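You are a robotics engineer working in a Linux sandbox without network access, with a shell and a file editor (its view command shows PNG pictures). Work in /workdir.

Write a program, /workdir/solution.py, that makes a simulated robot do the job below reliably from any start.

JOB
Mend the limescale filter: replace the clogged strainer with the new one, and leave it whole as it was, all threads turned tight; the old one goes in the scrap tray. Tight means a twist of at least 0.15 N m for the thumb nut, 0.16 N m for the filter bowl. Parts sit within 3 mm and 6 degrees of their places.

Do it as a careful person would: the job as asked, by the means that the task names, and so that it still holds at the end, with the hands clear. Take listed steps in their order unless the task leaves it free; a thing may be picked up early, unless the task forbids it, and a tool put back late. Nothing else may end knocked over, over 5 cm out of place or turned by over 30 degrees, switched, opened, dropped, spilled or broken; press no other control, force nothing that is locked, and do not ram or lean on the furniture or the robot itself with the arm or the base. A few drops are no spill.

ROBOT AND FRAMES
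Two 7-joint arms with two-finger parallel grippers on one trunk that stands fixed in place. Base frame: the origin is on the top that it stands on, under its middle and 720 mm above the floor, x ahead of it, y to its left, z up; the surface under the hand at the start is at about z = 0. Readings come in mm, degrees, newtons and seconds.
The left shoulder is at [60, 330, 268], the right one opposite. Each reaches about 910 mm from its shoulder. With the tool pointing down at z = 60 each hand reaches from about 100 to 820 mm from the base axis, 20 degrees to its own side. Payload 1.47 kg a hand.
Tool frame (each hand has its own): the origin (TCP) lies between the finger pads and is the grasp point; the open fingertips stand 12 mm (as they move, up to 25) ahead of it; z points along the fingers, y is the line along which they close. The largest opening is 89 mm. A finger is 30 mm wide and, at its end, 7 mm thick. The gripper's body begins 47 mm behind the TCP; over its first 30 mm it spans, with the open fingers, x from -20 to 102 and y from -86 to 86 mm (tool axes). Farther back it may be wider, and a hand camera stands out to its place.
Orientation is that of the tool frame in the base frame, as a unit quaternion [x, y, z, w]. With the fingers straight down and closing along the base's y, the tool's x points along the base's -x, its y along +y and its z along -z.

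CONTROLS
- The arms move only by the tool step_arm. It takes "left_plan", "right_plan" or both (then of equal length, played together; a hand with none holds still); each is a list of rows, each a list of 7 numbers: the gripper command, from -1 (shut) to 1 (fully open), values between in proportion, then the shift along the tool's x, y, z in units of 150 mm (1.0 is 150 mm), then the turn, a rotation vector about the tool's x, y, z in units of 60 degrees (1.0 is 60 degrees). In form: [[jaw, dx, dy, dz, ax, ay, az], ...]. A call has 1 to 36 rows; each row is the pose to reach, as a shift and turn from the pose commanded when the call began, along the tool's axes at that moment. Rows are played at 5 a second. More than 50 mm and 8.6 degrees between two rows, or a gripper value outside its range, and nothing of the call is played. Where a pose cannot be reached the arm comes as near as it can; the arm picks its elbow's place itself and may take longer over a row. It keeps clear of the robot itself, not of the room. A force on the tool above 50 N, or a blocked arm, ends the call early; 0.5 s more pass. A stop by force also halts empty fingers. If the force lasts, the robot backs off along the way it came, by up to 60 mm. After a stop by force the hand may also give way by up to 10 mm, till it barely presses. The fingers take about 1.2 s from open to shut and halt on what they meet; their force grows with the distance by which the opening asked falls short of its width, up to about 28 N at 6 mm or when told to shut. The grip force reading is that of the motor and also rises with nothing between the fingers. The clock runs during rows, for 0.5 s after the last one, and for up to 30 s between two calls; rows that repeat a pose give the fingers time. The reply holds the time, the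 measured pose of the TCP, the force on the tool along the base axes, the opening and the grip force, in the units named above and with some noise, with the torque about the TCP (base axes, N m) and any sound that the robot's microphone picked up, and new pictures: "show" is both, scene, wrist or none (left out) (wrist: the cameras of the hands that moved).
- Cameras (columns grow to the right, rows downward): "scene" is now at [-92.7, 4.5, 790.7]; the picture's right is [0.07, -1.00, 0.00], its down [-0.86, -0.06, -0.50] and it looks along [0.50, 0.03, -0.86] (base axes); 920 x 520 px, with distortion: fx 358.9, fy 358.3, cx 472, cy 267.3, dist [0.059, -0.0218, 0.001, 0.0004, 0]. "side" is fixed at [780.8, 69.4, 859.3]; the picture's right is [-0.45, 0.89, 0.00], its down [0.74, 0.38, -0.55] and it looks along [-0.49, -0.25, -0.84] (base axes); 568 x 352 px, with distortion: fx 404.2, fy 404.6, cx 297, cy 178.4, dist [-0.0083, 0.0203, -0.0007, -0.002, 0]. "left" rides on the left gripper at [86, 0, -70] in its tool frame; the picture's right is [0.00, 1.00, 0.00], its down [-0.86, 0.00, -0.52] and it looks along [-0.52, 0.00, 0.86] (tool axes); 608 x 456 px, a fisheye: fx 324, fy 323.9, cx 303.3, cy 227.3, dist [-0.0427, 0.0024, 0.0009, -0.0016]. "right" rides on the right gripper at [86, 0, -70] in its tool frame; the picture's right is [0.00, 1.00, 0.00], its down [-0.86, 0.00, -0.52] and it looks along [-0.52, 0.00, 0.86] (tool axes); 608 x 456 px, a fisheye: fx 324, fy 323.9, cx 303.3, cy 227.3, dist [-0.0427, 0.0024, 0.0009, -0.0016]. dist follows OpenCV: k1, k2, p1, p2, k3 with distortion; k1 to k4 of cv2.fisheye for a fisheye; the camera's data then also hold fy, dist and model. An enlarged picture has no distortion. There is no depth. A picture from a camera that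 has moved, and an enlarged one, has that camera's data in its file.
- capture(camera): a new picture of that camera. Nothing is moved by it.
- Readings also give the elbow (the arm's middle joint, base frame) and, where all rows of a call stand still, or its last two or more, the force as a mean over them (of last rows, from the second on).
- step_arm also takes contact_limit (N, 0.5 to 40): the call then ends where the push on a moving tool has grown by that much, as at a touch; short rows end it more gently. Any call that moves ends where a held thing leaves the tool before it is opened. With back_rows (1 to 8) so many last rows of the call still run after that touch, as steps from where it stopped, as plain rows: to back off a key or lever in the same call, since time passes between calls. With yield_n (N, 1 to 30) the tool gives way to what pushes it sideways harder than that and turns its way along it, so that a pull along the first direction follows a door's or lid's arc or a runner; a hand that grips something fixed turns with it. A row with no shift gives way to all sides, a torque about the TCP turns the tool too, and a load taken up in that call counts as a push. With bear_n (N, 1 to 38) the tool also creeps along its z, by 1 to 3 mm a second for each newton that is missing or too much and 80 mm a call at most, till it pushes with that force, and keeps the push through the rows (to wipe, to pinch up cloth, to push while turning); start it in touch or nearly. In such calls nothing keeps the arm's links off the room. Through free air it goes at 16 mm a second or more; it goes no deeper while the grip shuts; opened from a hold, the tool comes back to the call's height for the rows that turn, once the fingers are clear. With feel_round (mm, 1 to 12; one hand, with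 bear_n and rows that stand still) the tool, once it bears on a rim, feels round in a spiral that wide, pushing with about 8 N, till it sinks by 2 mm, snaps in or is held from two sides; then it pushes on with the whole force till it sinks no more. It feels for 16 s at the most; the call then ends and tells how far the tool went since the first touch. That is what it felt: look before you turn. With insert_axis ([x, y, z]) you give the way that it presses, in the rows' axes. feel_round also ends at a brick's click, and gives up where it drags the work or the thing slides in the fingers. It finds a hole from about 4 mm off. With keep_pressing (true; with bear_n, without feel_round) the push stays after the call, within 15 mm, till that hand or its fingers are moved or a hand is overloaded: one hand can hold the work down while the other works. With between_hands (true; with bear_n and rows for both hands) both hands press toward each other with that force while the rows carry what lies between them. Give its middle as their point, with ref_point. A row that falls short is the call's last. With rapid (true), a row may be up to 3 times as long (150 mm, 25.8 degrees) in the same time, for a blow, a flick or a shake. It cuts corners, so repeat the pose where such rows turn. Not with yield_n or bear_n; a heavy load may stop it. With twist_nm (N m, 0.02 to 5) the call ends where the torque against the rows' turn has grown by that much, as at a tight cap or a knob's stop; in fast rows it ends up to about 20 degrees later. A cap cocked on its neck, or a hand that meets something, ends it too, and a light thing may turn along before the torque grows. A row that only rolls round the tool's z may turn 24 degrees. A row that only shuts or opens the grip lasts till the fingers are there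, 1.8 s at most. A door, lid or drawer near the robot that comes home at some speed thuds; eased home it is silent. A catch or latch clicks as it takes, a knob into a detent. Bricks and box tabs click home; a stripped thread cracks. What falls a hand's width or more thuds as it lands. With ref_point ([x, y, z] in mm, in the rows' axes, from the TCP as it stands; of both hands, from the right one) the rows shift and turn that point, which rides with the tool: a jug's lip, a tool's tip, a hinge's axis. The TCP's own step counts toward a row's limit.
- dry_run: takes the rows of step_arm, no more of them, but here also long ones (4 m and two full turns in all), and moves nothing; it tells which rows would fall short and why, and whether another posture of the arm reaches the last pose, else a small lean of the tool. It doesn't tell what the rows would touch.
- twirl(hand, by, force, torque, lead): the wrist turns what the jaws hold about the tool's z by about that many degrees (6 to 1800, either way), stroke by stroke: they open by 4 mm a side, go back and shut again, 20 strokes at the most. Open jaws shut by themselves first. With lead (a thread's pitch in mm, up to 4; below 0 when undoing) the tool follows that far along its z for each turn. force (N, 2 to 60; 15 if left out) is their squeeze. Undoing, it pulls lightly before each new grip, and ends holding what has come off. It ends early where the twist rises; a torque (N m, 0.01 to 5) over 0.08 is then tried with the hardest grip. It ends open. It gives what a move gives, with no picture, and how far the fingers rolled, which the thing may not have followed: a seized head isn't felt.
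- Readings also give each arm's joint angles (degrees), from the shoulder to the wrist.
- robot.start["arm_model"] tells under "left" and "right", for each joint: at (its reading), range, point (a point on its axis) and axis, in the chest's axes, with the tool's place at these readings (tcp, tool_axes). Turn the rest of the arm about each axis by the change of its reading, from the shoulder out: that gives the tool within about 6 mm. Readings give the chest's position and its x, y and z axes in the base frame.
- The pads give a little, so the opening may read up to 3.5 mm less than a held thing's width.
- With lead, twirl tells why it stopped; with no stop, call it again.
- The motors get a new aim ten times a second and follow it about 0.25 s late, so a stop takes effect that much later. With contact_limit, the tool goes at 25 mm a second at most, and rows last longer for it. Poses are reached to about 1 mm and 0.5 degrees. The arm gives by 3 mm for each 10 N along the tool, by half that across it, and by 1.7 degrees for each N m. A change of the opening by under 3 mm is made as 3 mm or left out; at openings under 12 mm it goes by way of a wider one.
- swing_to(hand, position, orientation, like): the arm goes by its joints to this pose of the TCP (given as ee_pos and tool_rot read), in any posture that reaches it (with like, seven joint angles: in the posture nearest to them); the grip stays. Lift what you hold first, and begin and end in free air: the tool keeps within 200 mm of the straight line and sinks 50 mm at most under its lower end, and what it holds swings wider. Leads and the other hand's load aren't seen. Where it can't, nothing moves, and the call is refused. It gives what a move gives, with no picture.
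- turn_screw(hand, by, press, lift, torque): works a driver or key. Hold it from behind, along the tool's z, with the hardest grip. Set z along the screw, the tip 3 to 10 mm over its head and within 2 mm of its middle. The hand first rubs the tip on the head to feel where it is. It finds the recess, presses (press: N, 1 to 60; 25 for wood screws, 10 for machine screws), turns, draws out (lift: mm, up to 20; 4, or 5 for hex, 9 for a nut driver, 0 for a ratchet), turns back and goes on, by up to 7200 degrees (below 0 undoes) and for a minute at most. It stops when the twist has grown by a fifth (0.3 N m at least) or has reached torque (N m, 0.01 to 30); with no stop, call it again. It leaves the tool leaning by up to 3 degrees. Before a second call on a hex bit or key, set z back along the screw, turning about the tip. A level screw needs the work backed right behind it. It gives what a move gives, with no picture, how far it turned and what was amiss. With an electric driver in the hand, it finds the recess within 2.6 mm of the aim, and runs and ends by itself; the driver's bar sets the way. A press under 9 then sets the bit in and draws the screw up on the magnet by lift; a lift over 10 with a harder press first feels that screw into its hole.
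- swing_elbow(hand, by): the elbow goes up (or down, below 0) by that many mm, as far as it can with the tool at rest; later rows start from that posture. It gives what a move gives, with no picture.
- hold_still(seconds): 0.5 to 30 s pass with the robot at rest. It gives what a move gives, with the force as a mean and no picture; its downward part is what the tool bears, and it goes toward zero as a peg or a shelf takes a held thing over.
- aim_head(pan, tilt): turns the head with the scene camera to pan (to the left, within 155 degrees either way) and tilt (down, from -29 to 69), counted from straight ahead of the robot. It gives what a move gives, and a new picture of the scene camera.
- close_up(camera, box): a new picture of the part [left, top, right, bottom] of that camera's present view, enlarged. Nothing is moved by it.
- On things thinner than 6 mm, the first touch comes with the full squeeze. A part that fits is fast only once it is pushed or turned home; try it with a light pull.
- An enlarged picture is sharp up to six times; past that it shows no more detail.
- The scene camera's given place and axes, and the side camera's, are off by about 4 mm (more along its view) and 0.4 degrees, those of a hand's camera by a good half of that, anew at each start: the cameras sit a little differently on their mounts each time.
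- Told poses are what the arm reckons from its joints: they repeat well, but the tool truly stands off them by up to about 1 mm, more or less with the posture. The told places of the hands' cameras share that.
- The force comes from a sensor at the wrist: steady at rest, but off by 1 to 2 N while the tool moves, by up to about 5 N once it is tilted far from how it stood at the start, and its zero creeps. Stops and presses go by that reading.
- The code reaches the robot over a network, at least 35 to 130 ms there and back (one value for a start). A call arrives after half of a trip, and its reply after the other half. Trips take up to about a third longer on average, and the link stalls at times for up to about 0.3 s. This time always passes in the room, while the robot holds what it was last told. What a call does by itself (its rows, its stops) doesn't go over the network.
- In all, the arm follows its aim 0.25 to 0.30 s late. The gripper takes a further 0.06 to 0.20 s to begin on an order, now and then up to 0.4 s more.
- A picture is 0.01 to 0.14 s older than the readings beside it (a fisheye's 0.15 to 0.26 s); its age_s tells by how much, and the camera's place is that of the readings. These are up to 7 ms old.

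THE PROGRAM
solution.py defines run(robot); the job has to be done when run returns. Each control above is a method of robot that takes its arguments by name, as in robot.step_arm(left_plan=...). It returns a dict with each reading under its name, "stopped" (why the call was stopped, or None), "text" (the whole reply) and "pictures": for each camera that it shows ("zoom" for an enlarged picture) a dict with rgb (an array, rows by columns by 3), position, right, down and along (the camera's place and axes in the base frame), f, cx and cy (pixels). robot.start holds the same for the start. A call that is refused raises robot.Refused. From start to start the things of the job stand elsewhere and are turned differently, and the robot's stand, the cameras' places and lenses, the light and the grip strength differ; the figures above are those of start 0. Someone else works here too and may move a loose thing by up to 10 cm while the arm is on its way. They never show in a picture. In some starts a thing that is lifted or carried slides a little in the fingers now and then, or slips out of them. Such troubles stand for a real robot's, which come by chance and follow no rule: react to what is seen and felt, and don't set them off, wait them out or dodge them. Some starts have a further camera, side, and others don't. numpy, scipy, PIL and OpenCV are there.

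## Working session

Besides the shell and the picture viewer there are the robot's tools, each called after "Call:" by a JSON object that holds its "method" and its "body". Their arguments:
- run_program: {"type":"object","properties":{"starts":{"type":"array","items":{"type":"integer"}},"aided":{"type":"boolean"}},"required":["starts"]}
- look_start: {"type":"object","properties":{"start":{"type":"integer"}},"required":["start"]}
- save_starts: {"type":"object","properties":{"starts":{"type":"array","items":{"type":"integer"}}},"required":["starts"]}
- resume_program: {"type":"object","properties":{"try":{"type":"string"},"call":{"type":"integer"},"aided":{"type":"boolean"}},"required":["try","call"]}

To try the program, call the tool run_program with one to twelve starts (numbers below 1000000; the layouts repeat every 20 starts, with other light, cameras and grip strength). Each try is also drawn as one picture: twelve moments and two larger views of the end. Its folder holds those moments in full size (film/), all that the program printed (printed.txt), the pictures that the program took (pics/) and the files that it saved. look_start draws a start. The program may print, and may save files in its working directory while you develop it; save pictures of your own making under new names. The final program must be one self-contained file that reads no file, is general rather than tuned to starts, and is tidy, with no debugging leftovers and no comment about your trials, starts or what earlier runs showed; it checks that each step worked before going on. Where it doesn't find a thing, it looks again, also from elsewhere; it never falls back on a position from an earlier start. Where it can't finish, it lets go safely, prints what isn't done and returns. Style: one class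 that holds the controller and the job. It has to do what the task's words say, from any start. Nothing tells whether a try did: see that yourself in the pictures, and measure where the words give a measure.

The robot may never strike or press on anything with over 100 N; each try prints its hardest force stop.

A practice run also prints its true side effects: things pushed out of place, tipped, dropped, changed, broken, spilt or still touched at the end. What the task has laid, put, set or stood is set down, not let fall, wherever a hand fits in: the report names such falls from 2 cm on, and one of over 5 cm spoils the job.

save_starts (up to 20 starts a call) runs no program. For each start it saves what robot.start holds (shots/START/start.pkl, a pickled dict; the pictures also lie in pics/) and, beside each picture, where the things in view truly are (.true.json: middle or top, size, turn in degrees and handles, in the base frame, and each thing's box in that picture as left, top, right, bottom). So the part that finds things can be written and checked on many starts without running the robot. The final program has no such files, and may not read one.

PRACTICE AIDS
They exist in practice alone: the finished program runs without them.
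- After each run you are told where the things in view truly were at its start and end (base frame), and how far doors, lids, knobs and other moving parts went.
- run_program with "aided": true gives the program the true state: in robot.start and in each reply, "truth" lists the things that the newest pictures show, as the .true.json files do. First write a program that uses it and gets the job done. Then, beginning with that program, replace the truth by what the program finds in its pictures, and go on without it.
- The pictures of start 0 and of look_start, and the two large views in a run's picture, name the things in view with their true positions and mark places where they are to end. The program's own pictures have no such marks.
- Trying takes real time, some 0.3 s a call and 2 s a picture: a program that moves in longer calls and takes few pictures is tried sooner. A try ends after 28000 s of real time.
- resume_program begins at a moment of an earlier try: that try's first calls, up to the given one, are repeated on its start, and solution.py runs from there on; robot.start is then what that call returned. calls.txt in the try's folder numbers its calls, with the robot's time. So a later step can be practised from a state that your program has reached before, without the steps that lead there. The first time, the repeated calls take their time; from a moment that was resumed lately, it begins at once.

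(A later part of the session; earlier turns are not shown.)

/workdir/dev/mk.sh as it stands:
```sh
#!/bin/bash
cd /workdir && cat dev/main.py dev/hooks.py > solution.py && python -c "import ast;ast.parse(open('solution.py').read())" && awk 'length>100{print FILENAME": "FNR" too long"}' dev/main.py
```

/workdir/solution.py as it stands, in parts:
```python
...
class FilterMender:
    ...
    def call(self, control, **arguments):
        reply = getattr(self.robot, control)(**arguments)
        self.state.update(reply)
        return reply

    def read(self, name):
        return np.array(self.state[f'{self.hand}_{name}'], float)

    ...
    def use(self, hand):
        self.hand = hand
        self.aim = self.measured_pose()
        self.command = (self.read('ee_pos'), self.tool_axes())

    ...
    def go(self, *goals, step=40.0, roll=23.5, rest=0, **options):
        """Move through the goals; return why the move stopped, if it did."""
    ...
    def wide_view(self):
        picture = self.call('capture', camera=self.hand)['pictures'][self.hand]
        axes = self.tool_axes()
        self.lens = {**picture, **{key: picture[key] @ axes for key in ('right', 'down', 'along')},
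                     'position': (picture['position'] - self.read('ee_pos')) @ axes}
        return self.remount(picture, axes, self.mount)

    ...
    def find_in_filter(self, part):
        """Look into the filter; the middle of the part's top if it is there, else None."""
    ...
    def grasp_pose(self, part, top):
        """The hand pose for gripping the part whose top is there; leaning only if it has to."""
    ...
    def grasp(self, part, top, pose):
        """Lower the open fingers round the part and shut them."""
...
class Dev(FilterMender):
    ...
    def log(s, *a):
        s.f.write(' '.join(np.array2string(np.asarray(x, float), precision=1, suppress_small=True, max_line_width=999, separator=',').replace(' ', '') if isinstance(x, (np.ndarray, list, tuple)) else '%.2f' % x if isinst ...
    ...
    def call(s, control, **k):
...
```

Call:
{"method": "run_program", "body": {"starts": [2213,173,193,213], "aided": true}}

```text
start 2213: the program ran to its end; ended at 680 s after 443 calls; force stops 0; side effects: none; picture: runs/039_start2213/film.png
truly, at the start (base frame, mm): filter head middle [215.0, 144.0, 60.0], turned -100.0 degrees; new strainer middle [297.0, 338.0, 16.0], turned -73.0 degrees; spacer disc middle [215.0, 144.0, 60.0], turned -100.0 degrees; carbon cartridge middle [215.0, 144.0, 75.0], turned -100.0 degrees; softener cartridge middle [215.0, 144.0, 97.0], turned -100.0 degrees; thumb nut middle [215.0, 144.0, 114.0], turned -100.0 degrees; filter bowl middle [215.0, 144.0, 84.0], turned -100.0 degrees; clogged strainer middle [215.0, 144.0, 45.0], turned -100.0 degrees; filter scrap tray top [328.0, -106.0, 5.0], turned -98.0 degrees; limescale filter leaflet middle [576.0, 164.0, 133.0], turned -90.0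 degrees; scrap tray middle [328.0, -106.0, 13.0], turned -98.0 degrees; spares tray middle [297.0, 338.0, 8.0], turned -73.0 degrees
truly, at the end (base frame, mm): filter head middle [215.0, 144.0, 60.0], turned -100.0 degrees; new strainer middle [216.0, 143.0, 45.0], turned -71.0 degrees; spacer disc middle [215.0, 143.0, 60.0], turned -100.0 degrees; carbon cartridge middle [215.0, 144.0, 75.0], turned -99.0 degrees; softener cartridge middle [216.0, 143.0, 97.0], turned -90.0 degrees; thumb nut middle [215.0, 144.0, 114.0], turned 91.0 degrees; filter bowl middle [215.0, 144.0, 84.0], turned 4.0 degrees; clogged strainer middle [327.0, -104.0, 16.0], turned -132.0 degrees; filter scrap tray top [328.0, -106.0, 5.0], turned -98.0 degrees; spares tray middle [297.0, 338.0, 8.0], turned -73.0 degrees; scrap tray middle [328.0, -106.0, 13.0], turned -98.0 degrees; limescale filter leaflet middle [576.0, 164.0, 133.0], turned -90.0 degrees
Trying again: the fingers missed the softener cartridge
The filter is mended. The thumb nut was tightened to 0.30 N m, the filter bowl to 0.46 N m.

start 173: the program ran to its end; ended at 664 s after 424 calls; force stops 0; side effects: none; picture: runs/039_start173/film.png
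truly, at the start (base frame, mm): filter head middle [215.0, 144.0, 60.0], turned -100.0 degrees; new strainer middle [297.0, 338.0, 16.0], turned -73.0 degrees; spacer disc middle [215.0, 144.0, 60.0], turned -100.0 degrees; carbon cartridge middle [215.0, 144.0, 75.0], turned -100.0 degrees; softener cartridge middle [215.0, 144.0, 97.0], turned -100.0 degrees; thumb nut middle [215.0, 144.0, 114.0], turned -100.0 degrees; filter bowl middle [215.0, 144.0, 84.0], turned -100.0 degrees; clogged strainer middle [215.0, 144.0, 45.0], turned -100.0 degrees; filter scrap tray top [328.0, -106.0, 5.0], turned -98.0 degrees; limescale filter leaflet middle [577.0, 164.0, 133.0], turned -90.0 degrees; scrap tray middle [328.0, -106.0, 13.0], turned -98.0 degrees; spares tray middle [297.0, 338.0, 8.0], turned -73.0 degrees
truly, at the end (base frame, mm): filter head middle [215.0, 144.0, 60.0], turned -100.0 degrees; new strainer middle [216.0, 143.0, 45.0], turned -78.0 degrees; spacer disc middle [215.0, 144.0, 60.0], turned 137.0 degrees; carbon cartridge middle [215.0, 144.0, 75.0], turned 137.0 degrees; softener cartridge middle [215.0, 144.0, 97.0], turned 131.0 degrees; thumb nut middle [215.0, 144.0, 114.0], turned 101.0 degrees; filter bowl middle [215.0, 144.0, 84.0], turned 2.0 degrees; clogged strainer middle [326.0, -107.0, 16.0], turned -132.0 degrees; filter scrap tray top [328.0, -106.0, 5.0], turned -98.0 degrees; spares tray middle [297.0, 338.0, 8.0], turned -73.0 degrees; scrap tray middle [328.0, -106.0, 13.0], turned -98.0 degrees; limescale filter leaflet middle [577.0, 164.0, 133.0], turned -90.0 degrees
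The filter is mended. The thumb nut was tightened to 0.26 N m, the filter bowl to 0.29 N m.

start 193: the program ran to its end; ended at 670 s after 423 calls; force stops 0; side effects: none; picture: runs/039_start193/film.png
truly, at the start (base frame, mm): filter head middle [215.0, 144.0, 60.0], turned -100.0 degrees; new strainer middle [297.0, 338.0, 16.0], turned -73.0 degrees; spacer disc middle [215.0, 144.0, 60.0], turned -100.0 degrees; carbon cartridge middle [215.0, 144.0, 75.0], turned -100.0 degrees; softener cartridge middle [215.0, 144.0, 97.0], turned -100.0 degrees; thumb nut middle [215.0, 144.0, 114.0], turned -100.0 degrees; filter bowl middle [215.0, 144.0, 84.0], turned -100.0 degrees; clogged strainer middle [215.0, 144.0, 45.0], turned -100.0 degrees; filter scrap tray top [328.0, -106.0, 5.0], turned -98.0 degrees; limescale filter leaflet middle [577.0, 164.0, 133.0], turned -90.0 degrees; scrap tray middle [328.0, -106.0, 13.0], turned -98.0 degrees; spares tray middle [297.0, 338.0, 8.0], turned -73.0 degrees
truly, at the end (base frame, mm): filter head middle [215.0, 144.0, 60.0], turned -100.0 degrees; new strainer middle [215.0, 144.0, 45.0], turned -73.0 degrees; spacer disc middle [216.0, 144.0, 60.0], turned -101.0 degrees; carbon cartridge middle [215.0, 144.0, 75.0], turned -100.0 degrees; softener cartridge middle [215.0, 144.0, 97.0], turned -130.0 degrees; thumb nut middle [215.0, 144.0, 114.0], turned 121.0 degrees; filter bowl middle [215.0, 144.0, 84.0], turned 11.0 degrees; clogged strainer middle [327.0, -105.0, 16.0], turned -132.0 degrees; filter scrap tray top [328.0, -106.0, 5.0], turned -98.0 degrees; spares tray middle [297.0, 338.0, 8.0], turned -73.0 degrees; scrap tray middle [328.0, -106.0, 13.0], turned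 -98.0 degrees; limescale filter leaflet middle [577.0, 164.0, 133.0], turned -90.0 degrees
The filter is mended. The thumb nut was tightened to 0.31 N m, the filter bowl to 0.29 N m.

start 213: the program ran to its end; ended at 661 s after 419 calls; force stops 0; side effects: none; picture: runs/039_start213/film.png
truly, at the start (base frame, mm): filter head middle [215.0, 144.0, 60.0], turned -100.0 degrees; new strainer middle [297.0, 338.0, 16.0], turned -73.0 degrees; spacer disc middle [215.0, 144.0, 60.0], turned -100.0 degrees; carbon cartridge middle [215.0, 144.0, 75.0], turned -100.0 degrees; softener cartridge middle [215.0, 144.0, 97.0], turned -100.0 degrees; thumb nut middle [215.0, 144.0, 114.0], turned -100.0 degrees; filter bowl middle [215.0, 144.0, 84.0], turned -100.0 degrees; clogged strainer middle [215.0, 144.0, 45.0], turned -100.0 degrees; filter scrap tray top [328.0, -106.0, 5.0], turned -98.0 degrees; scrap tray middle [328.0, -106.0, 13.0], turned -98.0 degrees; limescale filter leaflet middle [576.0, 164.0, 133.0], turned -90.0 degrees; spares tray middle [297.0, 338.0, 8.0], turned -73.0 degrees
truly, at the end (base frame, mm): filter head middle [216.0, 144.0, 60.0], turned -100.0 degrees; new strainer middle [216.0, 143.0, 45.0], turned -71.0 degrees; spacer disc middle [216.0, 143.0, 60.0], turned -96.0 degrees; carbon cartridge middle [216.0, 144.0, 75.0], turned -99.0 degrees; softener cartridge middle [216.0, 143.0, 97.0], turned -100.0 degrees; thumb nut middle [216.0, 144.0, 114.0], turned 109.0 degrees; filter bowl middle [216.0, 144.0, 84.0], turned 8.0 degrees; clogged strainer middle [326.0, -105.0, 16.0], turned -131.0 degrees; filter scrap tray top [328.0, -106.0, 5.0], turned -98.0 degrees; spares tray middle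 [297.0, 338.0, 8.0], turned -73.0 degrees; scrap tray middle [328.0, -106.0, 13.0], turned -98.0 degrees; limescale filter leaflet middle [576.0, 164.0, 133.0], turned -90.0 degrees
The filter is mended. The thumb nut was tightened to 0.24 N m, the filter bowl to 0.31 N m.
```

```bash
cd /workdir && cp dev/main.py dev/main_v10.py && python dev/sum.py 039 | cut -c1-200 | grep -v "CAL\|MOVED new"; grep -A16 "STEP refit new" runs/039_start2213/log.txt | grep " M " | cut -c1-120
```

```text
== runs/039_start173
   64 SLIDE filter bowl [1.,-0.9,75.3,-0.1] | lay_aside filter
   385 SLIDE filter bowl [0.8,0.2,77.4,-0.1] | refit filter bow
   thumb nut:0.23,0.25,0.26 filter bowl:0.27,0.29
   END  t664 head [ 215.  144. -100.] z [45.0, 60.0, 75.0, 97.0, 114.0, 84.0] yaw nut/bowl [-159, 102] old [-2. -1. 11.]
== runs/039_start193
   thumb nut:0.03,0.03,0.03,0.03,0.03,0.03,0.31,0.31 filter bowl:0.27,0.29
   END  t670 head [ 215.  144. -100.] z [45.0, 60.0, 75.0, 97.0, 114.0, 84.0] yaw nut/bowl [-139, 111] old [-1.  1. 11.]
== runs/039_start213
   thumb nut:0.03,0.02,0.03,0.03,0.01,0.03,0.19,0.17,0.14,0.14,0.24,0.23 filter bowl:0.27,0.31
   END  t661 head [ 216.  144. -100.] z [45.0, 60.0, 75.0, 97.0, 114.0, 84.0] yaw nut/bowl [-151, 108] old [-2.  1. 11.]
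== runs/039_start2213
   286 MOVED softener cartridge [315.,25.,11.,-117.,0.] [392.,17.,11.,-115.,0.] | refit softener c
   287 TROUBLE RuntimeError('the fingers missed the softener cartridge') | refit softener c
   333 SLIDE thumb nut [-0.4,-0.8,20.8,2.7] | refit thumb nut
   336 SLIDE thumb nut [-0.8,-0.3,20.5,-0.1] | refit thumb nut
   thumb nut:0.30,0.24,0.23,0.19,0.16,0.08 filter bowl:0.30,0.46
   END  t680 head [ 215.  144. -100.] z [45.0, 60.0, 75.0, 97.0, 114.0, 84.0] yaw nut/bowl [-169, 104] old [-1.  2. 11.]
222 M travel<hover t344 [296.8,323.2,170.,189.8,-0.1] F [-0.5,0.2,0.1] Mz 0.01 g 58. el [197.,-90.,378.] 
223 M travel<hover t348 [302.7,338.9,90.7,189.8,-0.1] F [-0.3,0.3,0.3] Mz 0.00 g 58. el [197.,-75.,337.] 
226 M grasp<take t352 [297.1,337.4,41.4,190.3,-0.1] F [-0.3,0.1,0.3] Mz 0.01 g 58. el [206.,-77.,327.] 
227 M set_jaws<shut_on t354 [297.,337.5,41.5,190.4,-0.1] F [-0.2,0.2,0.3] Mz 0.01 g 42.3 el [206.,-77.,327.] 
228 M lift<take t356 [296.7,337.6,71.8,190.4,-0.1] F [-0.2,0.,0.] Mz 0.01 g 42.3 el [202.,-78.,339.] 
231 M travel<lower_onto_filter t359 [216.6,143.7,190.6,191.7,0.1] F [-0.6,0.5,0.] Mz 0.01 g 42.3 el [192.,-271.,528.] 
234 M lower_onto_filter<refit t362 [214.6,143.9,164.2,191.7,0.2] F [-0.6,0.3,0.] Mz 0.01 g 42.3 el [200.,-264.,522.] 
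235 M lower_onto_filter<refit t366 [216.1,143.8,75.1,192.2,0.2] F [-0.7,0.4,0.3] Mz 0.01 g 42.3 el [229.,-237.,495.] 
236 M set_jaws<release t367 [216.1,143.8,75.1,192.2,0.] F [-1.,0.2,0.7] Mz 0.00 g 55.3 el [229.,-236.,494.] 
```

```bash
cd /workdir && grep -E "CAL|STEP refit (thumb|filter)" runs/039_start213/log.txt; dev/mk.sh && cat > dev/res213.py <<'EOF'

def run(robot):
    d = Dev(robot); d.use('right'); d.wide_view(); d.scrap = np.array([328,-106,0.]); d.spares = np.array([297,338,0.]); d.head_yaw = 80
    d.mount = np.array(MOUNT); d.axis = np.array(AXIS); d.margin = 480. - d.cells[..., 0]; d.opening = 41
    top = d.find_in_filter(d.nut); d.grasp(d.nut, top, d.grasp_pose(d.nut, top))
    out = []
    for k in range(16):
        d.go([None, None, None, d.aim[3] + 1.5]); r = d.call('capture', camera='right')
        out.append('%.2f/%.0f' % (d.read('moment')[2], d.tr['thumb nut']['yaw']))
    print('undo', *out)
EOF
python - <<'EOF'
import re
l=[x for x in open('/workdir/runs/039_start213/log.txt') if ' CAL ' in x][0].split()
open('/workdir/solution.py','a').write(open('/workdir/dev/res213.py').read().replace('MOUNT',l[3]).replace('AXIS',l[5]))
EOF
```

```text
26 CAL right [-0.2,2.8,3.5,0.2,-0.1,-0.] 100.43 [216.1,143.5,0.] -96
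292 STEP refit thumb nut t463
369 STEP refit filter bowl t579
```

Call:
{"method": "resume_program", "body": {"try": "039_start213", "call": 369, "aided": true}}

```text
start 213: the program ran to its end; ended at 608 s after 39 calls; force stops 0; side effects: filter nut is still touched; picture: runs/040_start213/film.png
truly, at the start (base frame, mm): filter head middle [215.0, 144.0, 60.0], turned -100.0 degrees; new strainer middle [297.0, 338.0, 16.0], turned -73.0 degrees; spacer disc middle [215.0, 144.0, 60.0], turned -100.0 degrees; carbon cartridge middle [215.0, 144.0, 75.0], turned -100.0 degrees; softener cartridge middle [215.0, 144.0, 97.0], turned -100.0 degrees; thumb nut middle [215.0, 144.0, 114.0], turned -100.0 degrees; filter bowl middle [215.0, 144.0, 84.0], turned -100.0 degrees; clogged strainer middle [215.0, 144.0, 45.0], turned -100.0 degrees; filter scrap tray top [328.0, -106.0, 5.0], turned -98.0 degrees; scrap tray middle [328.0, -106.0, 13.0], turned -98.0 degrees; limescale filter leaflet middle [576.0, 164.0, 133.0], turned -90.0 degrees; spares tray middle [297.0, 338.0, 8.0], turned -73.0 degrees
truly, at the end (base frame, mm): filter head middle [215.0, 144.0, 60.0], turned -100.0 degrees; new strainer middle [215.0, 144.0, 45.0], turned -63.0 degrees; spacer disc middle [215.0, 144.0, 60.0], turned -99.0 degrees; carbon cartridge middle [215.0, 144.0, 75.0], turned 69.0 degrees; softener cartridge middle [215.0, 143.0, 97.0], turned 44.0 degrees; thumb nut middle [215.0, 144.0, 114.0], turned 124.0 degrees; filter bowl middle [379.0, 205.0, 58.0], turned -8.0 degrees; clogged strainer middle [326.0, -105.0, 16.0], turned -131.0 degrees; filter scrap tray top [328.0, -106.0, 5.0], turned -98.0 degrees; spares tray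 middle [297.0, 338.0, 8.0], turned -73.0 degrees; scrap tray middle [328.0, -106.0, 13.0], turned -98.0 degrees; limescale filter leaflet middle [576.0, 164.0, 133.0], turned -90.0 degrees
undo -0.18/104 -0.26/104 -0.31/105 -0.30/107 -0.19/108 -0.17/110 -0.10/111 -0.18/112 -0.18/114 -0.11/115 -0.05/117 -0.06/118 0.02/120 0.00/121 -0.05/123 -0.08/124
```

```bash
cd /workdir && dev/mk.sh && python -c "import solution"
```

```text
(no output)
```

Call:
{"method": "run_program", "body": {"starts": [310,311,312,314,316,317,318,319,302,303,307,306], "aided": true}}

```text
start 310: the program ran to its end; ended at 698 s after 451 calls; force stops 0; side effects: none; picture: runs/041_start310/film.png
truly, at the start (base frame, mm): filter head middle [295.0, -76.0, 60.0], turned -68.0 degrees; new strainer middle [176.0, 53.0, 16.0], turned -47.0 degrees; spacer disc middle [295.0, -76.0, 60.0], turned -68.0 degrees; carbon cartridge middle [295.0, -76.0, 75.0], turned -68.0 degrees; softener cartridge middle [295.0, -76.0, 97.0], turned -68.0 degrees; thumb nut middle [295.0, -76.0, 114.0], turned -68.0 degrees; filter bowl middle [295.0, -76.0, 84.0], turned -68.0 degrees; clogged strainer middle [295.0, -76.0, 45.0], turned -68.0 degrees; filter scrap tray top [488.0, -267.0, 5.0], turned -45.0 degrees; scrap tray middle [488.0, -267.0, 13.0], turned -45.0 degrees; limescale filter leaflet middle [508.0, 72.0, 133.0], turned -50.0 degrees; wet flannel middle [939.0, -519.0, 55.0], its own corners [[1015.0, -416.0, 43.0], [950.0, -475.0, 43.0], [857.0, -644.0, 43.0], [1037.0, -552.0, 44.0]], 49% lying open; spares tray middle [176.0, 53.0, 8.0], turned -47.0 degrees
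truly, at the end (base frame, mm): filter head middle [295.0, -76.0, 60.0], turned -68.0 degrees; new strainer middle [295.0, -76.0, 45.0], turned -73.0 degrees; spacer disc middle [296.0, -76.0, 60.0], turned -69.0 degrees; carbon cartridge middle [295.0, -75.0, 75.0], turned -72.0 degrees; softener cartridge middle [295.0, -76.0, 97.0], turned -83.0 degrees; thumb nut middle [295.0, -76.0, 114.0], turned -65.0 degrees; filter bowl middle [295.0, -76.0, 84.0], turned 42.0 degrees; clogged strainer middle [488.0, -268.0, 16.0], turned -107.0 degrees; filter scrap tray top [488.0, -267.0, 5.0], turned -45.0 degrees; limescale filter leaflet middle [508.0, 72.0, 133.0], turned -50.0 degrees; spares tray middle [176.0, 53.0, 8.0], turned -47.0 degrees; scrap tray middle [488.0, -267.0, 13.0], turned -45.0 degrees
Trying again: the thumb nut slipped out of the fingers
The filter is mended. The thumb nut was tightened to 0.30 N m, the filter bowl to 0.30 N m.

start 311: the program ran to its end; ended at 704 s after 425 calls; force stops 0; side effects: none; picture: runs/041_start311/film.png
truly, at the start (base frame, mm): filter head middle [313.0, -90.0, 60.0], turned -56.0 degrees; new strainer middle [203.0, 18.0, 16.0], turned -53.0 degrees; spacer disc middle [313.0, -90.0, 60.0], turned -56.0 degrees; carbon cartridge middle [313.0, -90.0, 75.0], turned -56.0 degrees; softener cartridge middle [313.0, -90.0, 97.0], turned -56.0 degrees; thumb nut middle [313.0, -90.0, 114.0], turned -56.0 degrees; filter bowl middle [313.0, -90.0, 84.0], turned -56.0 degrees; clogged strainer middle [313.0, -90.0, 45.0], turned -56.0 degrees; filter scrap tray top [518.0, -272.0, 5.0], turned -41.0 degrees; limescale filter leaflet middle [522.0, 65.0, 133.0], turned -40.0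 degrees; scrap tray middle [518.0, -272.0, 13.0], turned -41.0 degrees; spares tray middle [203.0, 18.0, 8.0], turned -53.0 degrees
truly, at the end (base frame, mm): filter head middle [313.0, -90.0, 60.0], turned -56.0 degrees; new strainer middle [313.0, -90.0, 45.0], turned -81.0 degrees; spacer disc middle [314.0, -91.0, 60.0], turned 143.0 degrees; carbon cartridge middle [313.0, -90.0, 75.0], turned 62.0 degrees; softener cartridge middle [313.0, -90.0, 97.0], turned 92.0 degrees; thumb nut middle [313.0, -90.0, 114.0], turned -29.0 degrees; filter bowl middle [313.0, -90.0, 84.0], turned 54.0 degrees; clogged strainer middle [519.0, -274.0, 16.0], turned -91.0 degrees; filter scrap tray top [518.0, -272.0, 5.0], turned -41.0 degrees; spares tray middle [203.0, 18.0, 8.0], turned -53.0 degrees; limescale filter leaflet middle [522.0, 65.0, 133.0], turned -40.0 degrees; scrap tray middle [518.0, -272.0, 13.0], turned -41.0 degrees
Trying again: the fingers missed the spacer disc
The filter is mended. The thumb nut was tightened to 0.28 N m, the filter bowl to 0.26 N m.

start 312: the program ran to its end; ended at 644 s after 414 calls; force stops 0; side effects: none; picture: runs/041_start312/film.png
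truly, at the start (base frame, mm): filter head middle [381.0, -80.0, 60.0], turned -69.0 degrees; new strainer middle [177.0, 67.0, 16.0], turned -44.0 degrees; spacer disc middle [381.0, -80.0, 60.0], turned -69.0 degrees; carbon cartridge middle [381.0, -80.0, 75.0], turned -69.0 degrees; softener cartridge middle [381.0, -80.0, 97.0], turned -69.0 degrees; thumb nut middle [381.0, -80.0, 114.0], turned -69.0 degrees; filter bowl middle [381.0, -80.0, 84.0], turned -69.0 degrees; clogged strainer middle [381.0, -80.0, 45.0], turned -69.0 degrees; filter scrap tray top [498.0, -253.0, 5.0], turned -41.0 degrees; limescale filter leaflet middle [516.0, 79.0, 133.0], turned -49.0 degrees; scrap tray middle [498.0, -253.0, 13.0], turned -41.0 degrees; spares tray middle [177.0, 67.0, 8.0], turned -44.0 degrees
truly, at the end (base frame, mm): filter head middle [381.0, -80.0, 60.0], turned -69.0 degrees; new strainer middle [380.0, -80.0, 45.0], turned -79.0 degrees; spacer disc middle [381.0, -79.0, 60.0], turned 156.0 degrees; carbon cartridge middle [381.0, -80.0, 75.0], turned -69.0 degrees; softener cartridge middle [381.0, -79.0, 97.0], turned -69.0 degrees; thumb nut middle [381.0, -80.0, 114.0], turned 150.0 degrees; filter bowl middle [381.0, -80.0, 84.0], turned 41.0 degrees; clogged strainer middle [499.0, -251.0, 16.0], turned -96.0 degrees; filter scrap tray top [498.0, -253.0, 5.0], turned -41.0 degrees; limescale filter leaflet middle [516.0, 79.0, 133.0], turned -49.0 degrees; scrap tray middle [498.0, -253.0, 13.0], turned -41.0 degrees; spares tray middle [177.0, 67.0, 8.0], turned -44.0 degrees
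The filter is mended. The thumb nut was tightened to 0.31 N m, the filter bowl to 0.32 N m.

start 314: the program ran to its end; ended at 821 s after 511 calls; force stops 0; side effects: none; picture: runs/041_start314/film.png
truly, at the start (base frame, mm): filter head middle [217.0, 125.0, 60.0], turned -61.0 degrees; new strainer middle [261.0, 314.0, 16.0], turned -90.0 degrees; spacer disc middle [217.0, 125.0, 60.0], turned -61.0 degrees; carbon cartridge middle [217.0, 125.0, 75.0], turned -61.0 degrees; softener cartridge middle [217.0, 125.0, 97.0], turned -61.0 degrees; thumb nut middle [217.0, 125.0, 114.0], turned -61.0 degrees; filter bowl middle [217.0, 125.0, 84.0], turned -61.0 degrees; clogged strainer middle [217.0, 125.0, 45.0], turned -61.0 degrees; filter scrap tray top [278.0, -132.0, 5.0], turned -89.0 degrees; limescale filter leaflet middle [521.0, 99.0, 133.0], turned -86.0 degrees; scrap tray middle [278.0, -132.0, 13.0], turned -89.0 degrees; spares tray middle [261.0, 314.0, 8.0], turned -90.0 degrees
truly, at the end (base frame, mm): filter head middle [217.0, 125.0, 60.0], turned -61.0 degrees; new strainer middle [217.0, 125.0, 45.0], turned -94.0 degrees; spacer disc middle [217.0, 125.0, 60.0], turned -64.0 degrees; carbon cartridge middle [217.0, 125.0, 75.0], turned -62.0 degrees; softener cartridge middle [217.0, 125.0, 97.0], turned -62.0 degrees; thumb nut middle [217.0, 125.0, 114.0], turned 106.0 degrees; filter bowl middle [217.0, 125.0, 84.0], turned 67.0 degrees; clogged strainer middle [278.0, -131.0, 16.0], turned -91.0 degrees; filter scrap tray top [278.0, -132.0, 5.0], turned -89.0 degrees; spares tray middle [261.0, 314.0, 8.0], turned -90.0 degrees; limescale filter leaflet middle [521.0, 99.0, 133.0], turned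 -86.0 degrees; scrap tray middle [278.0, -132.0, 13.0], turned -89.0 degrees
Trying again: the filter bowl slipped out of the fingers
The filter is mended. The thumb nut was tightened to 0.29 N m, the filter bowl to 0.27 N m.

start 316: the program ran to its end; ended at 694 s after 428 calls; force stops 0; side effects: none; picture: runs/041_start316/film.png
truly, at the start (base frame, mm): filter head middle [346.0, -2.0, 60.0], turned -46.0 degrees; new strainer middle [163.0, 52.0, 16.0], turned -64.0 degrees; spacer disc middle [346.0, -2.0, 60.0], turned -46.0 degrees; carbon cartridge middle [346.0, -2.0, 75.0], turned -46.0 degrees; softener cartridge middle [346.0, -2.0, 97.0], turned -46.0 degrees; thumb nut middle [346.0, -2.0, 114.0], turned -46.0 degrees; filter bowl middle [346.0, -2.0, 84.0], turned -46.0 degrees; clogged strainer middle [346.0, -2.0, 45.0], turned -46.0 degrees; filter scrap tray top [456.0, -213.0, 5.0], turned -47.0 degrees; limescale filter leaflet middle [490.0, 116.0, 133.0], turned -46.0 degrees; scrap tray middle [456.0, -213.0, 13.0], turned -47.0 degrees; spares tray middle [163.0, 52.0, 8.0], turned -64.0 degrees
truly, at the end (base frame, mm): filter head middle [346.0, -2.0, 60.0], turned -46.0 degrees; new strainer middle [346.0, -2.0, 45.0], turned -91.0 degrees; spacer disc middle [346.0, -1.0, 60.0], turned -91.0 degrees; carbon cartridge middle [346.0, -1.0, 75.0], turned -45.0 degrees; softener cartridge middle [345.0, -2.0, 97.0], turned -105.0 degrees; thumb nut middle [346.0, -2.0, 114.0], turned 145.0 degrees; filter bowl middle [346.0, -2.0, 84.0], turned 64.0 degrees; clogged strainer middle [456.0, -211.0, 16.0], turned -78.0 degrees; filter scrap tray top [456.0, -213.0, 5.0], turned -47.0 degrees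; limescale filter leaflet middle [490.0, 116.0, 133.0], turned -46.0 degrees; spares tray middle [163.0, 52.0, 8.0], turned -64.0 degrees; scrap tray middle [456.0, -213.0, 13.0], turned -47.0 degrees
The filter is mended. The thumb nut was tightened to 0.31 N m, the filter bowl to 0.31 N m.

start 317: the program ran to its end; ended at 655 s after 423 calls; force stops 0; side effects: none; picture: runs/041_start317/film.png
truly, at the start (base frame, mm): filter head middle [406.0, -50.0, 60.0], turned -97.0 degrees; new strainer middle [354.0, 178.0, 16.0], turned -102.0 degrees; spacer disc middle [406.0, -50.0, 60.0], turned -97.0 degrees; carbon cartridge middle [406.0, -50.0, 75.0], turned -97.0 degrees; softener cartridge middle [406.0, -50.0, 97.0], turned -97.0 degrees; thumb nut middle [406.0, -50.0, 114.0], turned -97.0 degrees; filter bowl middle [406.0, -50.0, 84.0], turned -97.0 degrees; clogged strainer middle [406.0, -50.0, 45.0], turned -97.0 degrees; filter scrap tray top [360.0, -227.0, 5.0], turned -86.0 degrees; scrap tray middle [360.0, -227.0, 13.0], turned -86.0 degrees; spares tray middle [354.0, 178.0, 8.0], turned -102.0 degrees; limescale filter leaflet middle [635.0, -20.0, 133.0], turned -91.0 degrees
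truly, at the end (base frame, mm): filter head middle [406.0, -50.0, 60.0], turned -97.0 degrees; new strainer middle [406.0, -50.0, 45.0], turned -122.0 degrees; spacer disc middle [406.0, -50.0, 60.0], turned -97.0 degrees; carbon cartridge middle [406.0, -51.0, 75.0], turned 129.0 degrees; softener cartridge middle [406.0, -50.0, 97.0], turned -172.0 degrees; thumb nut middle [406.0, -50.0, 114.0], turned 118.0 degrees; filter bowl middle [406.0, -50.0, 84.0], turned 10.0 degrees; clogged strainer middle [361.0, -225.0, 16.0], turned -117.0 degrees; filter scrap tray top [360.0, -227.0, 5.0], turned -86.0 degrees; limescale filter leaflet middle [635.0, -20.0, 133.0], turned -91.0 degrees; scrap tray middle [360.0, -227.0, 13.0], turned -86.0 degrees; spares tray middle [354.0, 178.0, 8.0], turned -102.0 degrees
Trying again: the filter bowl slipped out of the fingers
The filter is mended. The thumb nut was tightened to 0.31 N m, the filter bowl to 0.29 N m.

start 318: the program ran to its end; ended at 661 s after 432 calls; force stops 0; side effects: none; picture: runs/041_start318/film.png
truly, at the start (base frame, mm): filter head middle [386.0, -102.0, 60.0], turned -15.0 degrees; new strainer middle [205.0, 28.0, 16.0], turned -17.0 degrees; spacer disc middle [386.0, -102.0, 60.0], turned -15.0 degrees; carbon cartridge middle [386.0, -102.0, 75.0], turned -15.0 degrees; softener cartridge middle [386.0, -102.0, 97.0], turned -15.0 degrees; thumb nut middle [386.0, -102.0, 114.0], turned -15.0 degrees; filter bowl middle [386.0, -102.0, 84.0], turned -15.0 degrees; clogged strainer middle [386.0, -102.0, 45.0], turned -15.0 degrees; filter scrap tray top [529.0, -282.0, 5.0], turned -54.0 degrees; limescale filter leaflet middle [508.0, 96.0, 133.0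], turned -47.0 degrees; scrap tray middle [529.0, -282.0, 13.0], turned -54.0 degrees; spares tray middle [205.0, 28.0, 8.0], turned -17.0 degrees
truly, at the end (base frame, mm): filter head middle [386.0, -101.0, 60.0], turned -15.0 degrees; new strainer middle [386.0, -101.0, 45.0], turned -52.0 degrees; spacer disc middle [386.0, -101.0, 60.0], turned -16.0 degrees; carbon cartridge middle [386.0, -101.0, 75.0], turned -16.0 degrees; softener cartridge middle [386.0, -101.0, 97.0], turned -15.0 degrees; thumb nut middle [386.0, -101.0, 114.0], turned 144.0 degrees; filter bowl middle [386.0, -101.0, 84.0], turned 91.0 degrees; clogged strainer middle [528.0, -282.0, 16.0], turned -44.0 degrees; filter scrap tray top [529.0, -282.0, 5.0], turned -54.0 degrees; limescale filter leaflet middle [508.0, 96.0, 133.0], turned -47.0 degrees; spares tray middle [205.0, 28.0, 8.0], turned -17.0 degrees; scrap tray middle [529.0, -282.0, 13.0], turned -54.0 degrees
Trying again: the fingers met something beside the carbon cartridge
The filter is mended. The thumb nut was tightened to 0.36 N m, the filter bowl to 0.27 N m.

start 319: the program ran to its end; ended at 723 s after 433 calls; force stops 0; side effects: none; picture: runs/041_start319/film.png
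truly, at the start (base frame, mm): filter head middle [301.0, -77.0, 60.0], turned -52.0 degrees; new strainer middle [261.0, 171.0, 16.0], turned -97.0 degrees; spacer disc middle [301.0, -77.0, 60.0], turned -52.0 degrees; carbon cartridge middle [301.0, -77.0, 75.0], turned -52.0 degrees; softener cartridge middle [301.0, -77.0, 97.0], turned -52.0 degrees; thumb nut middle [301.0, -77.0, 114.0], turned -52.0 degrees; filter bowl middle [301.0, -77.0, 84.0], turned -52.0 degrees; clogged strainer middle [301.0, -77.0, 45.0], turned -52.0 degrees; filter scrap tray top [278.0, -269.0, 5.0], turned -86.0 degrees; limescale filter leaflet middle [514.0, 21.0, 133.0], turned -85.0 degrees; spares tray middle [261.0, 171.0, 8.0], turned -97.0 degrees; wet flannel middle [397.0, -730.0, 55.0], its own corners [[524.0, -712.0, 43.0], [436.0, -707.0, 43.0], [251.0, -761.0, 43.0], [443.0, -824.0, 44.0]], 49% lying open; scrap tray middle [278.0, -269.0, 13.0], turned -86.0 degrees
truly, at the end (base frame, mm): filter head middle [301.0, -78.0, 60.0], turned -52.0 degrees; new strainer middle [301.0, -78.0, 45.0], turned -118.0 degrees; spacer disc middle [301.0, -77.0, 60.0], turned -48.0 degrees; carbon cartridge middle [302.0, -78.0, 75.0], turned -52.0 degrees; softener cartridge middle [302.0, -78.0, 97.0], turned -158.0 degrees; thumb nut middle [301.0, -78.0, 114.0], turned 171.0 degrees; filter bowl middle [301.0, -78.0, 84.0], turned 57.0 degrees; clogged strainer middle [278.0, -268.0, 16.0], turned -62.0 degrees; filter scrap tray top [278.0, -269.0, 5.0], turned -86.0 degrees; limescale filter leaflet middle [514.0, 21.0, 133.0], turned -85.0 degrees; scrap tray middle [278.0, -269.0, 13.0], turned -86.0 degrees; spares tray middle [261.0, 171.0, 8.0], turned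 -97.0 degrees; wet flannel middle [397.0, -730.0, 55.0], its own corners [[524.0, -712.0, 43.0], [436.0, -707.0, 43.0], [251.0, -761.0, 43.0], [443.0, -824.0, 44.0]], 49% lying open
The filter is mended. The thumb nut was tightened to 0.30 N m, the filter bowl to 0.28 N m.

start 302: the program ran to its end; ended at 669 s after 424 calls; force stops 0; side effects: none; picture: runs/041_start302/film.png
truly, at the start (base frame, mm): filter head middle [357.0, -98.0, 60.0], turned -42.0 degrees; new strainer middle [161.0, 84.0, 16.0], turned -33.0 degrees; spacer disc middle [357.0, -98.0, 60.0], turned -42.0 degrees; carbon cartridge middle [357.0, -98.0, 75.0], turned -42.0 degrees; softener cartridge middle [357.0, -98.0, 97.0], turned -42.0 degrees; thumb nut middle [357.0, -98.0, 114.0], turned -42.0 degrees; filter bowl middle [357.0, -98.0, 84.0], turned -42.0 degrees; clogged strainer middle [357.0, -98.0, 45.0], turned -42.0 degrees; filter scrap tray top [463.0, -213.0, 5.0], turned -55.0 degrees; limescale filter leaflet middle [483.0, 106.0, 133.0], turned -49.0 degrees; scrap tray middle [463.0, -213.0, 13.0], turned -55.0 degrees; spares tray middle [161.0, 84.0, 8.0], turned -33.0 degrees
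truly, at the end (base frame, mm): filter head middle [357.0, -98.0, 60.0], turned -42.0 degrees; new strainer middle [358.0, -98.0, 45.0], turned -72.0 degrees; spacer disc middle [358.0, -98.0, 60.0], turned -12.0 degrees; carbon cartridge middle [357.0, -98.0, 75.0], turned -57.0 degrees; softener cartridge middle [358.0, -98.0, 97.0], turned -42.0 degrees; thumb nut middle [357.0, -98.0, 114.0], turned 164.0 degrees; filter bowl middle [357.0, -98.0, 84.0], turned 65.0 degrees; clogged strainer middle [465.0, -214.0, 16.0], turned -64.0 degrees; filter scrap tray top [463.0, -213.0, 5.0], turned -55.0 degrees; limescale filter leaflet middle [483.0, 106.0, 133.0], turned -49.0 degrees; scrap tray middle [463.0, -213.0, 13.0], turned -55.0 degrees; spares tray middle [161.0, 84.0, 8.0], turned -33.0 degrees
The filter is mended. The thumb nut was tightened to 0.26 N m, the filter bowl to 0.27 N m.

start 303: the program ran to its end; ended at 651 s after 416 calls; force stops 0; side effects: none; picture: runs/041_start303/film.png
truly, at the start (base frame, mm): filter head middle [373.0, -113.0, 60.0], turned -32.0 degrees; new strainer middle [167.0, 43.0, 16.0], turned -31.0 degrees; spacer disc middle [373.0, -113.0, 60.0], turned -32.0 degrees; carbon cartridge middle [373.0, -113.0, 75.0], turned -32.0 degrees; softener cartridge middle [373.0, -113.0, 97.0], turned -32.0 degrees; thumb nut middle [373.0, -113.0, 114.0], turned -32.0 degrees; filter bowl middle [373.0, -113.0, 84.0], turned -32.0 degrees; clogged strainer middle [373.0, -113.0, 45.0], turned -32.0 degrees; filter scrap tray top [482.0, -275.0, 5.0], turned -45.0 degrees; limescale filter leaflet middle [513.0, 96.0, 133.0], turned -47.0 degrees; scrap tray middle [482.0, -275.0, 13.0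], turned -45.0 degrees
truly, at the end (base frame, mm): filter head middle [373.0, -112.0, 60.0], turned -32.0 degrees; new strainer middle [373.0, -112.0, 45.0], turned -71.0 degrees; spacer disc middle [373.0, -112.0, 60.0], turned -77.0 degrees; carbon cartridge middle [373.0, -112.0, 75.0], turned -32.0 degrees; softener cartridge middle [373.0, -112.0, 97.0], turned -31.0 degrees; thumb nut middle [373.0, -112.0, 114.0], turned 174.0 degrees; filter bowl middle [373.0, -112.0, 84.0], turned 74.0 degrees; clogged strainer middle [482.0, -273.0, 16.0], turned -59.0 degrees; filter scrap tray top [482.0, -275.0, 5.0], turned -45.0 degrees; limescale filter leaflet middle [513.0, 96.0, 133.0], turned -47.0 degrees; scrap tray middle [482.0, -275.0, 13.0], turned -45.0 degrees; spares tray middle [167.0, 43.0, 8.0], turned -31.0 degrees
The filter is mended. The thumb nut was tightened to 0.33 N m, the filter bowl to 0.29 N m.

start 307: the program ran to its end; ended at 669 s after 418 calls; force stops 0; side effects: none; picture: runs/041_start307/film.png
truly, at the start (base frame, mm): filter head middle [325.0, -34.0, 60.0], turned -28.0 degrees; new strainer middle [169.0, 33.0, 16.0], turned -42.0 degrees; spacer disc middle [325.0, -34.0, 60.0], turned -28.0 degrees; carbon cartridge middle [325.0, -34.0, 75.0], turned -28.0 degrees; softener cartridge middle [325.0, -34.0, 97.0], turned -28.0 degrees; thumb nut middle [325.0, -34.0, 114.0], turned -28.0 degrees; filter bowl middle [325.0, -34.0, 84.0], turned -28.0 degrees; clogged strainer middle [325.0, -34.0, 45.0], turned -28.0 degrees; filter scrap tray top [531.0, -280.0, 5.0], turned -51.0 degrees; scrap tray middle [531.0, -280.0, 13.0], turned -51.0 degrees; limescale filter leaflet middle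 [516.0, 93.0, 133.0], turned -46.0 degrees; wet flannel middle [939.0, -519.0, 55.0], its own corners [[1015.0, -416.0, 43.0], [950.0, -475.0, 43.0], [857.0, -644.0, 43.0], [1037.0, -552.0, 44.0]], 49% lying open; spares tray middle [169.0, 33.0, 8.0], turned -42.0 degrees
truly, at the end (base frame, mm): filter head middle [325.0, -34.0, 60.0], turned -28.0 degrees; new strainer middle [325.0, -34.0, 45.0], turned -66.0 degrees; spacer disc middle [325.0, -33.0, 60.0], turned 136.0 degrees; carbon cartridge middle [326.0, -34.0, 75.0], turned -27.0 degrees; softener cartridge middle [325.0, -33.0, 97.0], turned -28.0 degrees; thumb nut middle [325.0, -34.0, 114.0], turned -171.0 degrees; filter bowl middle [325.0, -34.0, 84.0], turned 81.0 degrees; clogged strainer middle [534.0, -281.0, 16.0], turned -70.0 degrees; filter scrap tray top [531.0, -280.0, 5.0], turned -51.0 degrees; limescale filter leaflet middle [516.0, 93.0, 133.0], turned -46.0 degrees; spares tray middle [169.0, 33.0, 8.0], turned -42.0 degrees; scrap tray middle [531.0, -280.0, 13.0], turned -51.0 degrees
The filter is mended. The thumb nut was tightened to 0.32 N m, the filter bowl to 0.30 N m.

start 306: the program ran to its end; ended at 640 s after 412 calls; force stops 0; side effects: none; picture: runs/041_start306/film.png
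truly, at the start (base frame, mm): filter head middle [233.0, 133.0, 60.0], turned -97.0 degrees; new strainer middle [259.0, 298.0, 16.0], turned -90.0 degrees; spacer disc middle [233.0, 133.0, 60.0], turned -97.0 degrees; carbon cartridge middle [233.0, 133.0, 75.0], turned -97.0 degrees; softener cartridge middle [233.0, 133.0, 97.0], turned -97.0 degrees; thumb nut middle [233.0, 133.0, 114.0], turned -97.0 degrees; filter bowl middle [233.0, 133.0, 84.0], turned -97.0 degrees; clogged strainer middle [233.0, 133.0, 45.0], turned -97.0 degrees; filter scrap tray top [272.0, -168.0, 5.0], turned -106.0 degrees; limescale filter leaflet middle [506.0, 104.0, 133.0], turned -98.0 degrees; spares tray middle [259.0, 298.0, 8.0], turned -90.0 degrees; scrap tray middle [272.0, -168.0, 13.0], turned -106.0 degrees
truly, at the end (base frame, mm): filter head middle [233.0, 133.0, 60.0], turned -97.0 degrees; new strainer middle [234.0, 133.0, 45.0], turned -93.0 degrees; spacer disc middle [233.0, 133.0, 60.0], turned -68.0 degrees; carbon cartridge middle [233.0, 134.0, 75.0], turned -53.0 degrees; softener cartridge middle [233.0, 133.0, 97.0], turned 173.0 degrees; thumb nut middle [233.0, 133.0, 114.0], turned 89.0 degrees; filter bowl middle [233.0, 133.0, 84.0], turned 11.0 degrees; clogged strainer middle [271.0, -167.0, 16.0], turned -126.0 degrees; filter scrap tray top [272.0, -168.0, 5.0], turned -106.0 degrees; spares tray middle [259.0, 298.0, 8.0], turned -90.0 degrees; limescale filter leaflet middle [506.0, 104.0, 133.0], turned -98.0 degrees; scrap tray middle [272.0, -168.0, 13.0], turned -106.0 degrees
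The filter is mended. The thumb nut was tightened to 0.35 N m, the filter bowl to 0.31 N m.
```

```bash
cd /workdir && ls runs | tail -3 && cmp dev/main.py dev/main_v10.py && echo "main.py = v10" && wc -l solution.py dev/main.py && python dev/sum.py 041 | cut -c1-170 | grep -v "CAL\|MOVED new"
```

```text
041_start317
041_start318
041_start319
main.py = v10
  1195 solution.py
  1129 dev/main.py
  2324 total
== runs/041_start302
   thumb nut:0.26,0.20,0.10,0.10,0.15,0.25 filter bowl:0.23,0.27,0.27
   END  t669 head [357. -98. -42.] z [45.0, 60.0, 75.0, 97.0, 114.0, 84.0] yaw nut/bowl [-154, 107] old [ 2. -1. 11.]
== runs/041_start303
   thumb nut:0.27,0.33 filter bowl:0.23,0.26,0.29
   END  t651 head [ 373. -112.  -32.] z [45.0, 60.0, 75.0, 97.0, 114.0, 84.0] yaw nut/bowl [-154, 106] old [ 0.  2. 11.]
== runs/041_start306
   thumb nut:0.31,0.35 filter bowl:0.27,0.31
   END  t640 head [233. 133. -97.] z [45.0, 60.0, 75.0, 97.0, 114.0, 84.0] yaw nut/bowl [-174, 108] old [-1.  1. 11.]
== runs/041_start307
   thumb nut:0.09,0.20,0.20,0.12,0.13,0.32 filter bowl:0.26,0.30
   END  t669 head [325. -34. -28.] z [45.0, 60.0, 75.0, 97.0, 114.0, 84.0] yaw nut/bowl [-143, 109] old [ 3. -1. 11.]
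== runs/041_start310
   134 MOVED thumb nut [295.,-75.,136.,175.,0.] [384.,-100.,6.,-9.,180.] | lay_aside thumb 
   134 TROUBLE RuntimeError('the thumb nut slipped out of the fingers') | lay_aside thumb 
   thumb nut:0.23,0.19,0.07,0.25,0.30 filter bowl:0.26,0.30
   END  t698 head [295. -76. -68.] z [45.0, 60.0, 75.0, 97.0, 114.0, 84.0] yaw nut/bowl [3, 110] old [ 0. -1. 11.]
== runs/041_start311
   237 MOVED spacer disc [510.,-152.,4.,177.,0.] [575.,-166.,4.,177.,0.] | refit spacer dis
   238 TROUBLE RuntimeError('the fingers missed the spacer disc') | refit spacer dis
   thumb nut:0.13,0.22,0.28,0.28 filter bowl:0.25,0.26
   END  t704 head [313. -90. -56.] z [45.0, 60.0, 75.0, 97.0, 114.0, 84.0] yaw nut/bowl [27, 110] old [ 1. -2. 11.]
== runs/041_start312
   thumb nut:0.16,0.11,0.08,0.22,0.24,0.31 filter bowl:0.29,0.32
   END  t644 head [381. -80. -69.] z [45.0, 60.0, 75.0, 97.0, 114.0, 84.0] yaw nut/bowl [-141, 110] old [ 1.  2. 11.]
== runs/041_start314
   186 SLIDE spacer disc [-0.8,-0.1,17.9,-0.1] | lay_aside spacer
   410 MOVED filter bowl [355.,16.,88.,18.,0.] [377.,-77.,42.,12.,95.] | refit filter bow
   410 TROUBLE RuntimeError('the filter bowl slipped out of the fingers') | refit filter bow
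   411 MOVED filter bowl [377.,-77.,42.,12.,95.] [374.,-63.,30.,13.,90.] | refit filter bow
   454 SLIDE filter bowl [-58.6,1.,39.,-62.6] | refit filter bow
   thumb nut:0.23,0.29,0.26 filter bowl:0.24,0.26,0.27
   END  t821 head [217. 125. -61.] z [45.0, 60.0, 75.0, 97.0, 114.0, 84.0] yaw nut/bowl [167, 128] old [ 0.  1. 11.]
== runs/041_start316
   thumb nut:0.17,0.09,0.15,0.24,0.30,0.31 filter bowl:0.27,0.31
   END  t694 head [346.  -2. -46.] z [45.0, 60.0, 75.0, 97.0, 114.0, 84.0] yaw nut/bowl [-169, 110] old [ 0.  2. 11.]
== runs/041_start317
   155 SLIDE softener cartridge [1.7,-1.,19.3,-0.1] | lay_aside soften
   168 SLIDE carbon cartridge [-2.6,-0.9,24.4,-0.5] | lay_aside carbon
   316 SLIDE thumb nut [-1.8,1.1,20.8,-0.1] | refit thumb nut
   372 TROUBLE RuntimeError('the filter bowl slipped out of the fingers') | refit filter bow
   396 SLIDE filter bowl [-1.7,0.8,72.6,-0.1] | refit filter bow
   thumb nut:0.28,0.31 filter bowl:0.28,0.29
   END  t655 head [406. -50. -97.] z [45.0, 60.0, 75.0, 97.0, 114.0, 84.0] yaw nut/bowl [-145, 107] old [ 1.  2. 11.]
== runs/041_start318
   59 SLIDE filter bowl [-0.2,-0.4,77.4,-0.] | lay_aside filter
   261 MOVED carbon cartridge [335.,19.,11.,1.,0.] [314.,-2.,11.,2.,0.] | refit carbon car
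   261 TROUBLE RuntimeError('the fingers met something beside the carbon cartridge') | refit carbon car
   thumb nut:0.27,0.36 filter bowl:0.24,0.27,0.26
   END  t661 head [ 386. -101.  -15.] z [45.0, 60.0, 75.0, 97.0, 114.0, 84.0] yaw nut/bowl [159, 106] old [-1.  0. 11.]
== runs/041_start319
   250 SLIDE spacer disc [-0.7,0.8,21.,5.] | refit spacer dis
   256 SLIDE spacer disc [-1.,0.5,19.9,2.] | refit spacer dis
   319 SLIDE thumb nut [-0.4,0.3,20.5,2.9] | refit thumb nut
   322 SLIDE thumb nut [-0.2,0.7,20.2,-0.] | refit thumb nut
   325 SLIDE thumb nut [-0.6,0.9,20.7,3.9] | refit thumb nut
   328 SLIDE thumb nut [-0.4,1.1,20.5,-0.2] | refit thumb nut
   331 SLIDE thumb nut [-0.5,-1.3,19.9,-0.4] | refit thumb nut
   thumb nut:0.13,0.04,0.21,0.21,0.30,0.30 filter bowl:0.25,0.28
   END  t723 head [301. -78. -52.] z [45.0, 60.0, 75.0, 97.0, 114.0, 84.0] yaw nut/bowl [-137, 109] old [ 0.  1. 11.]
```

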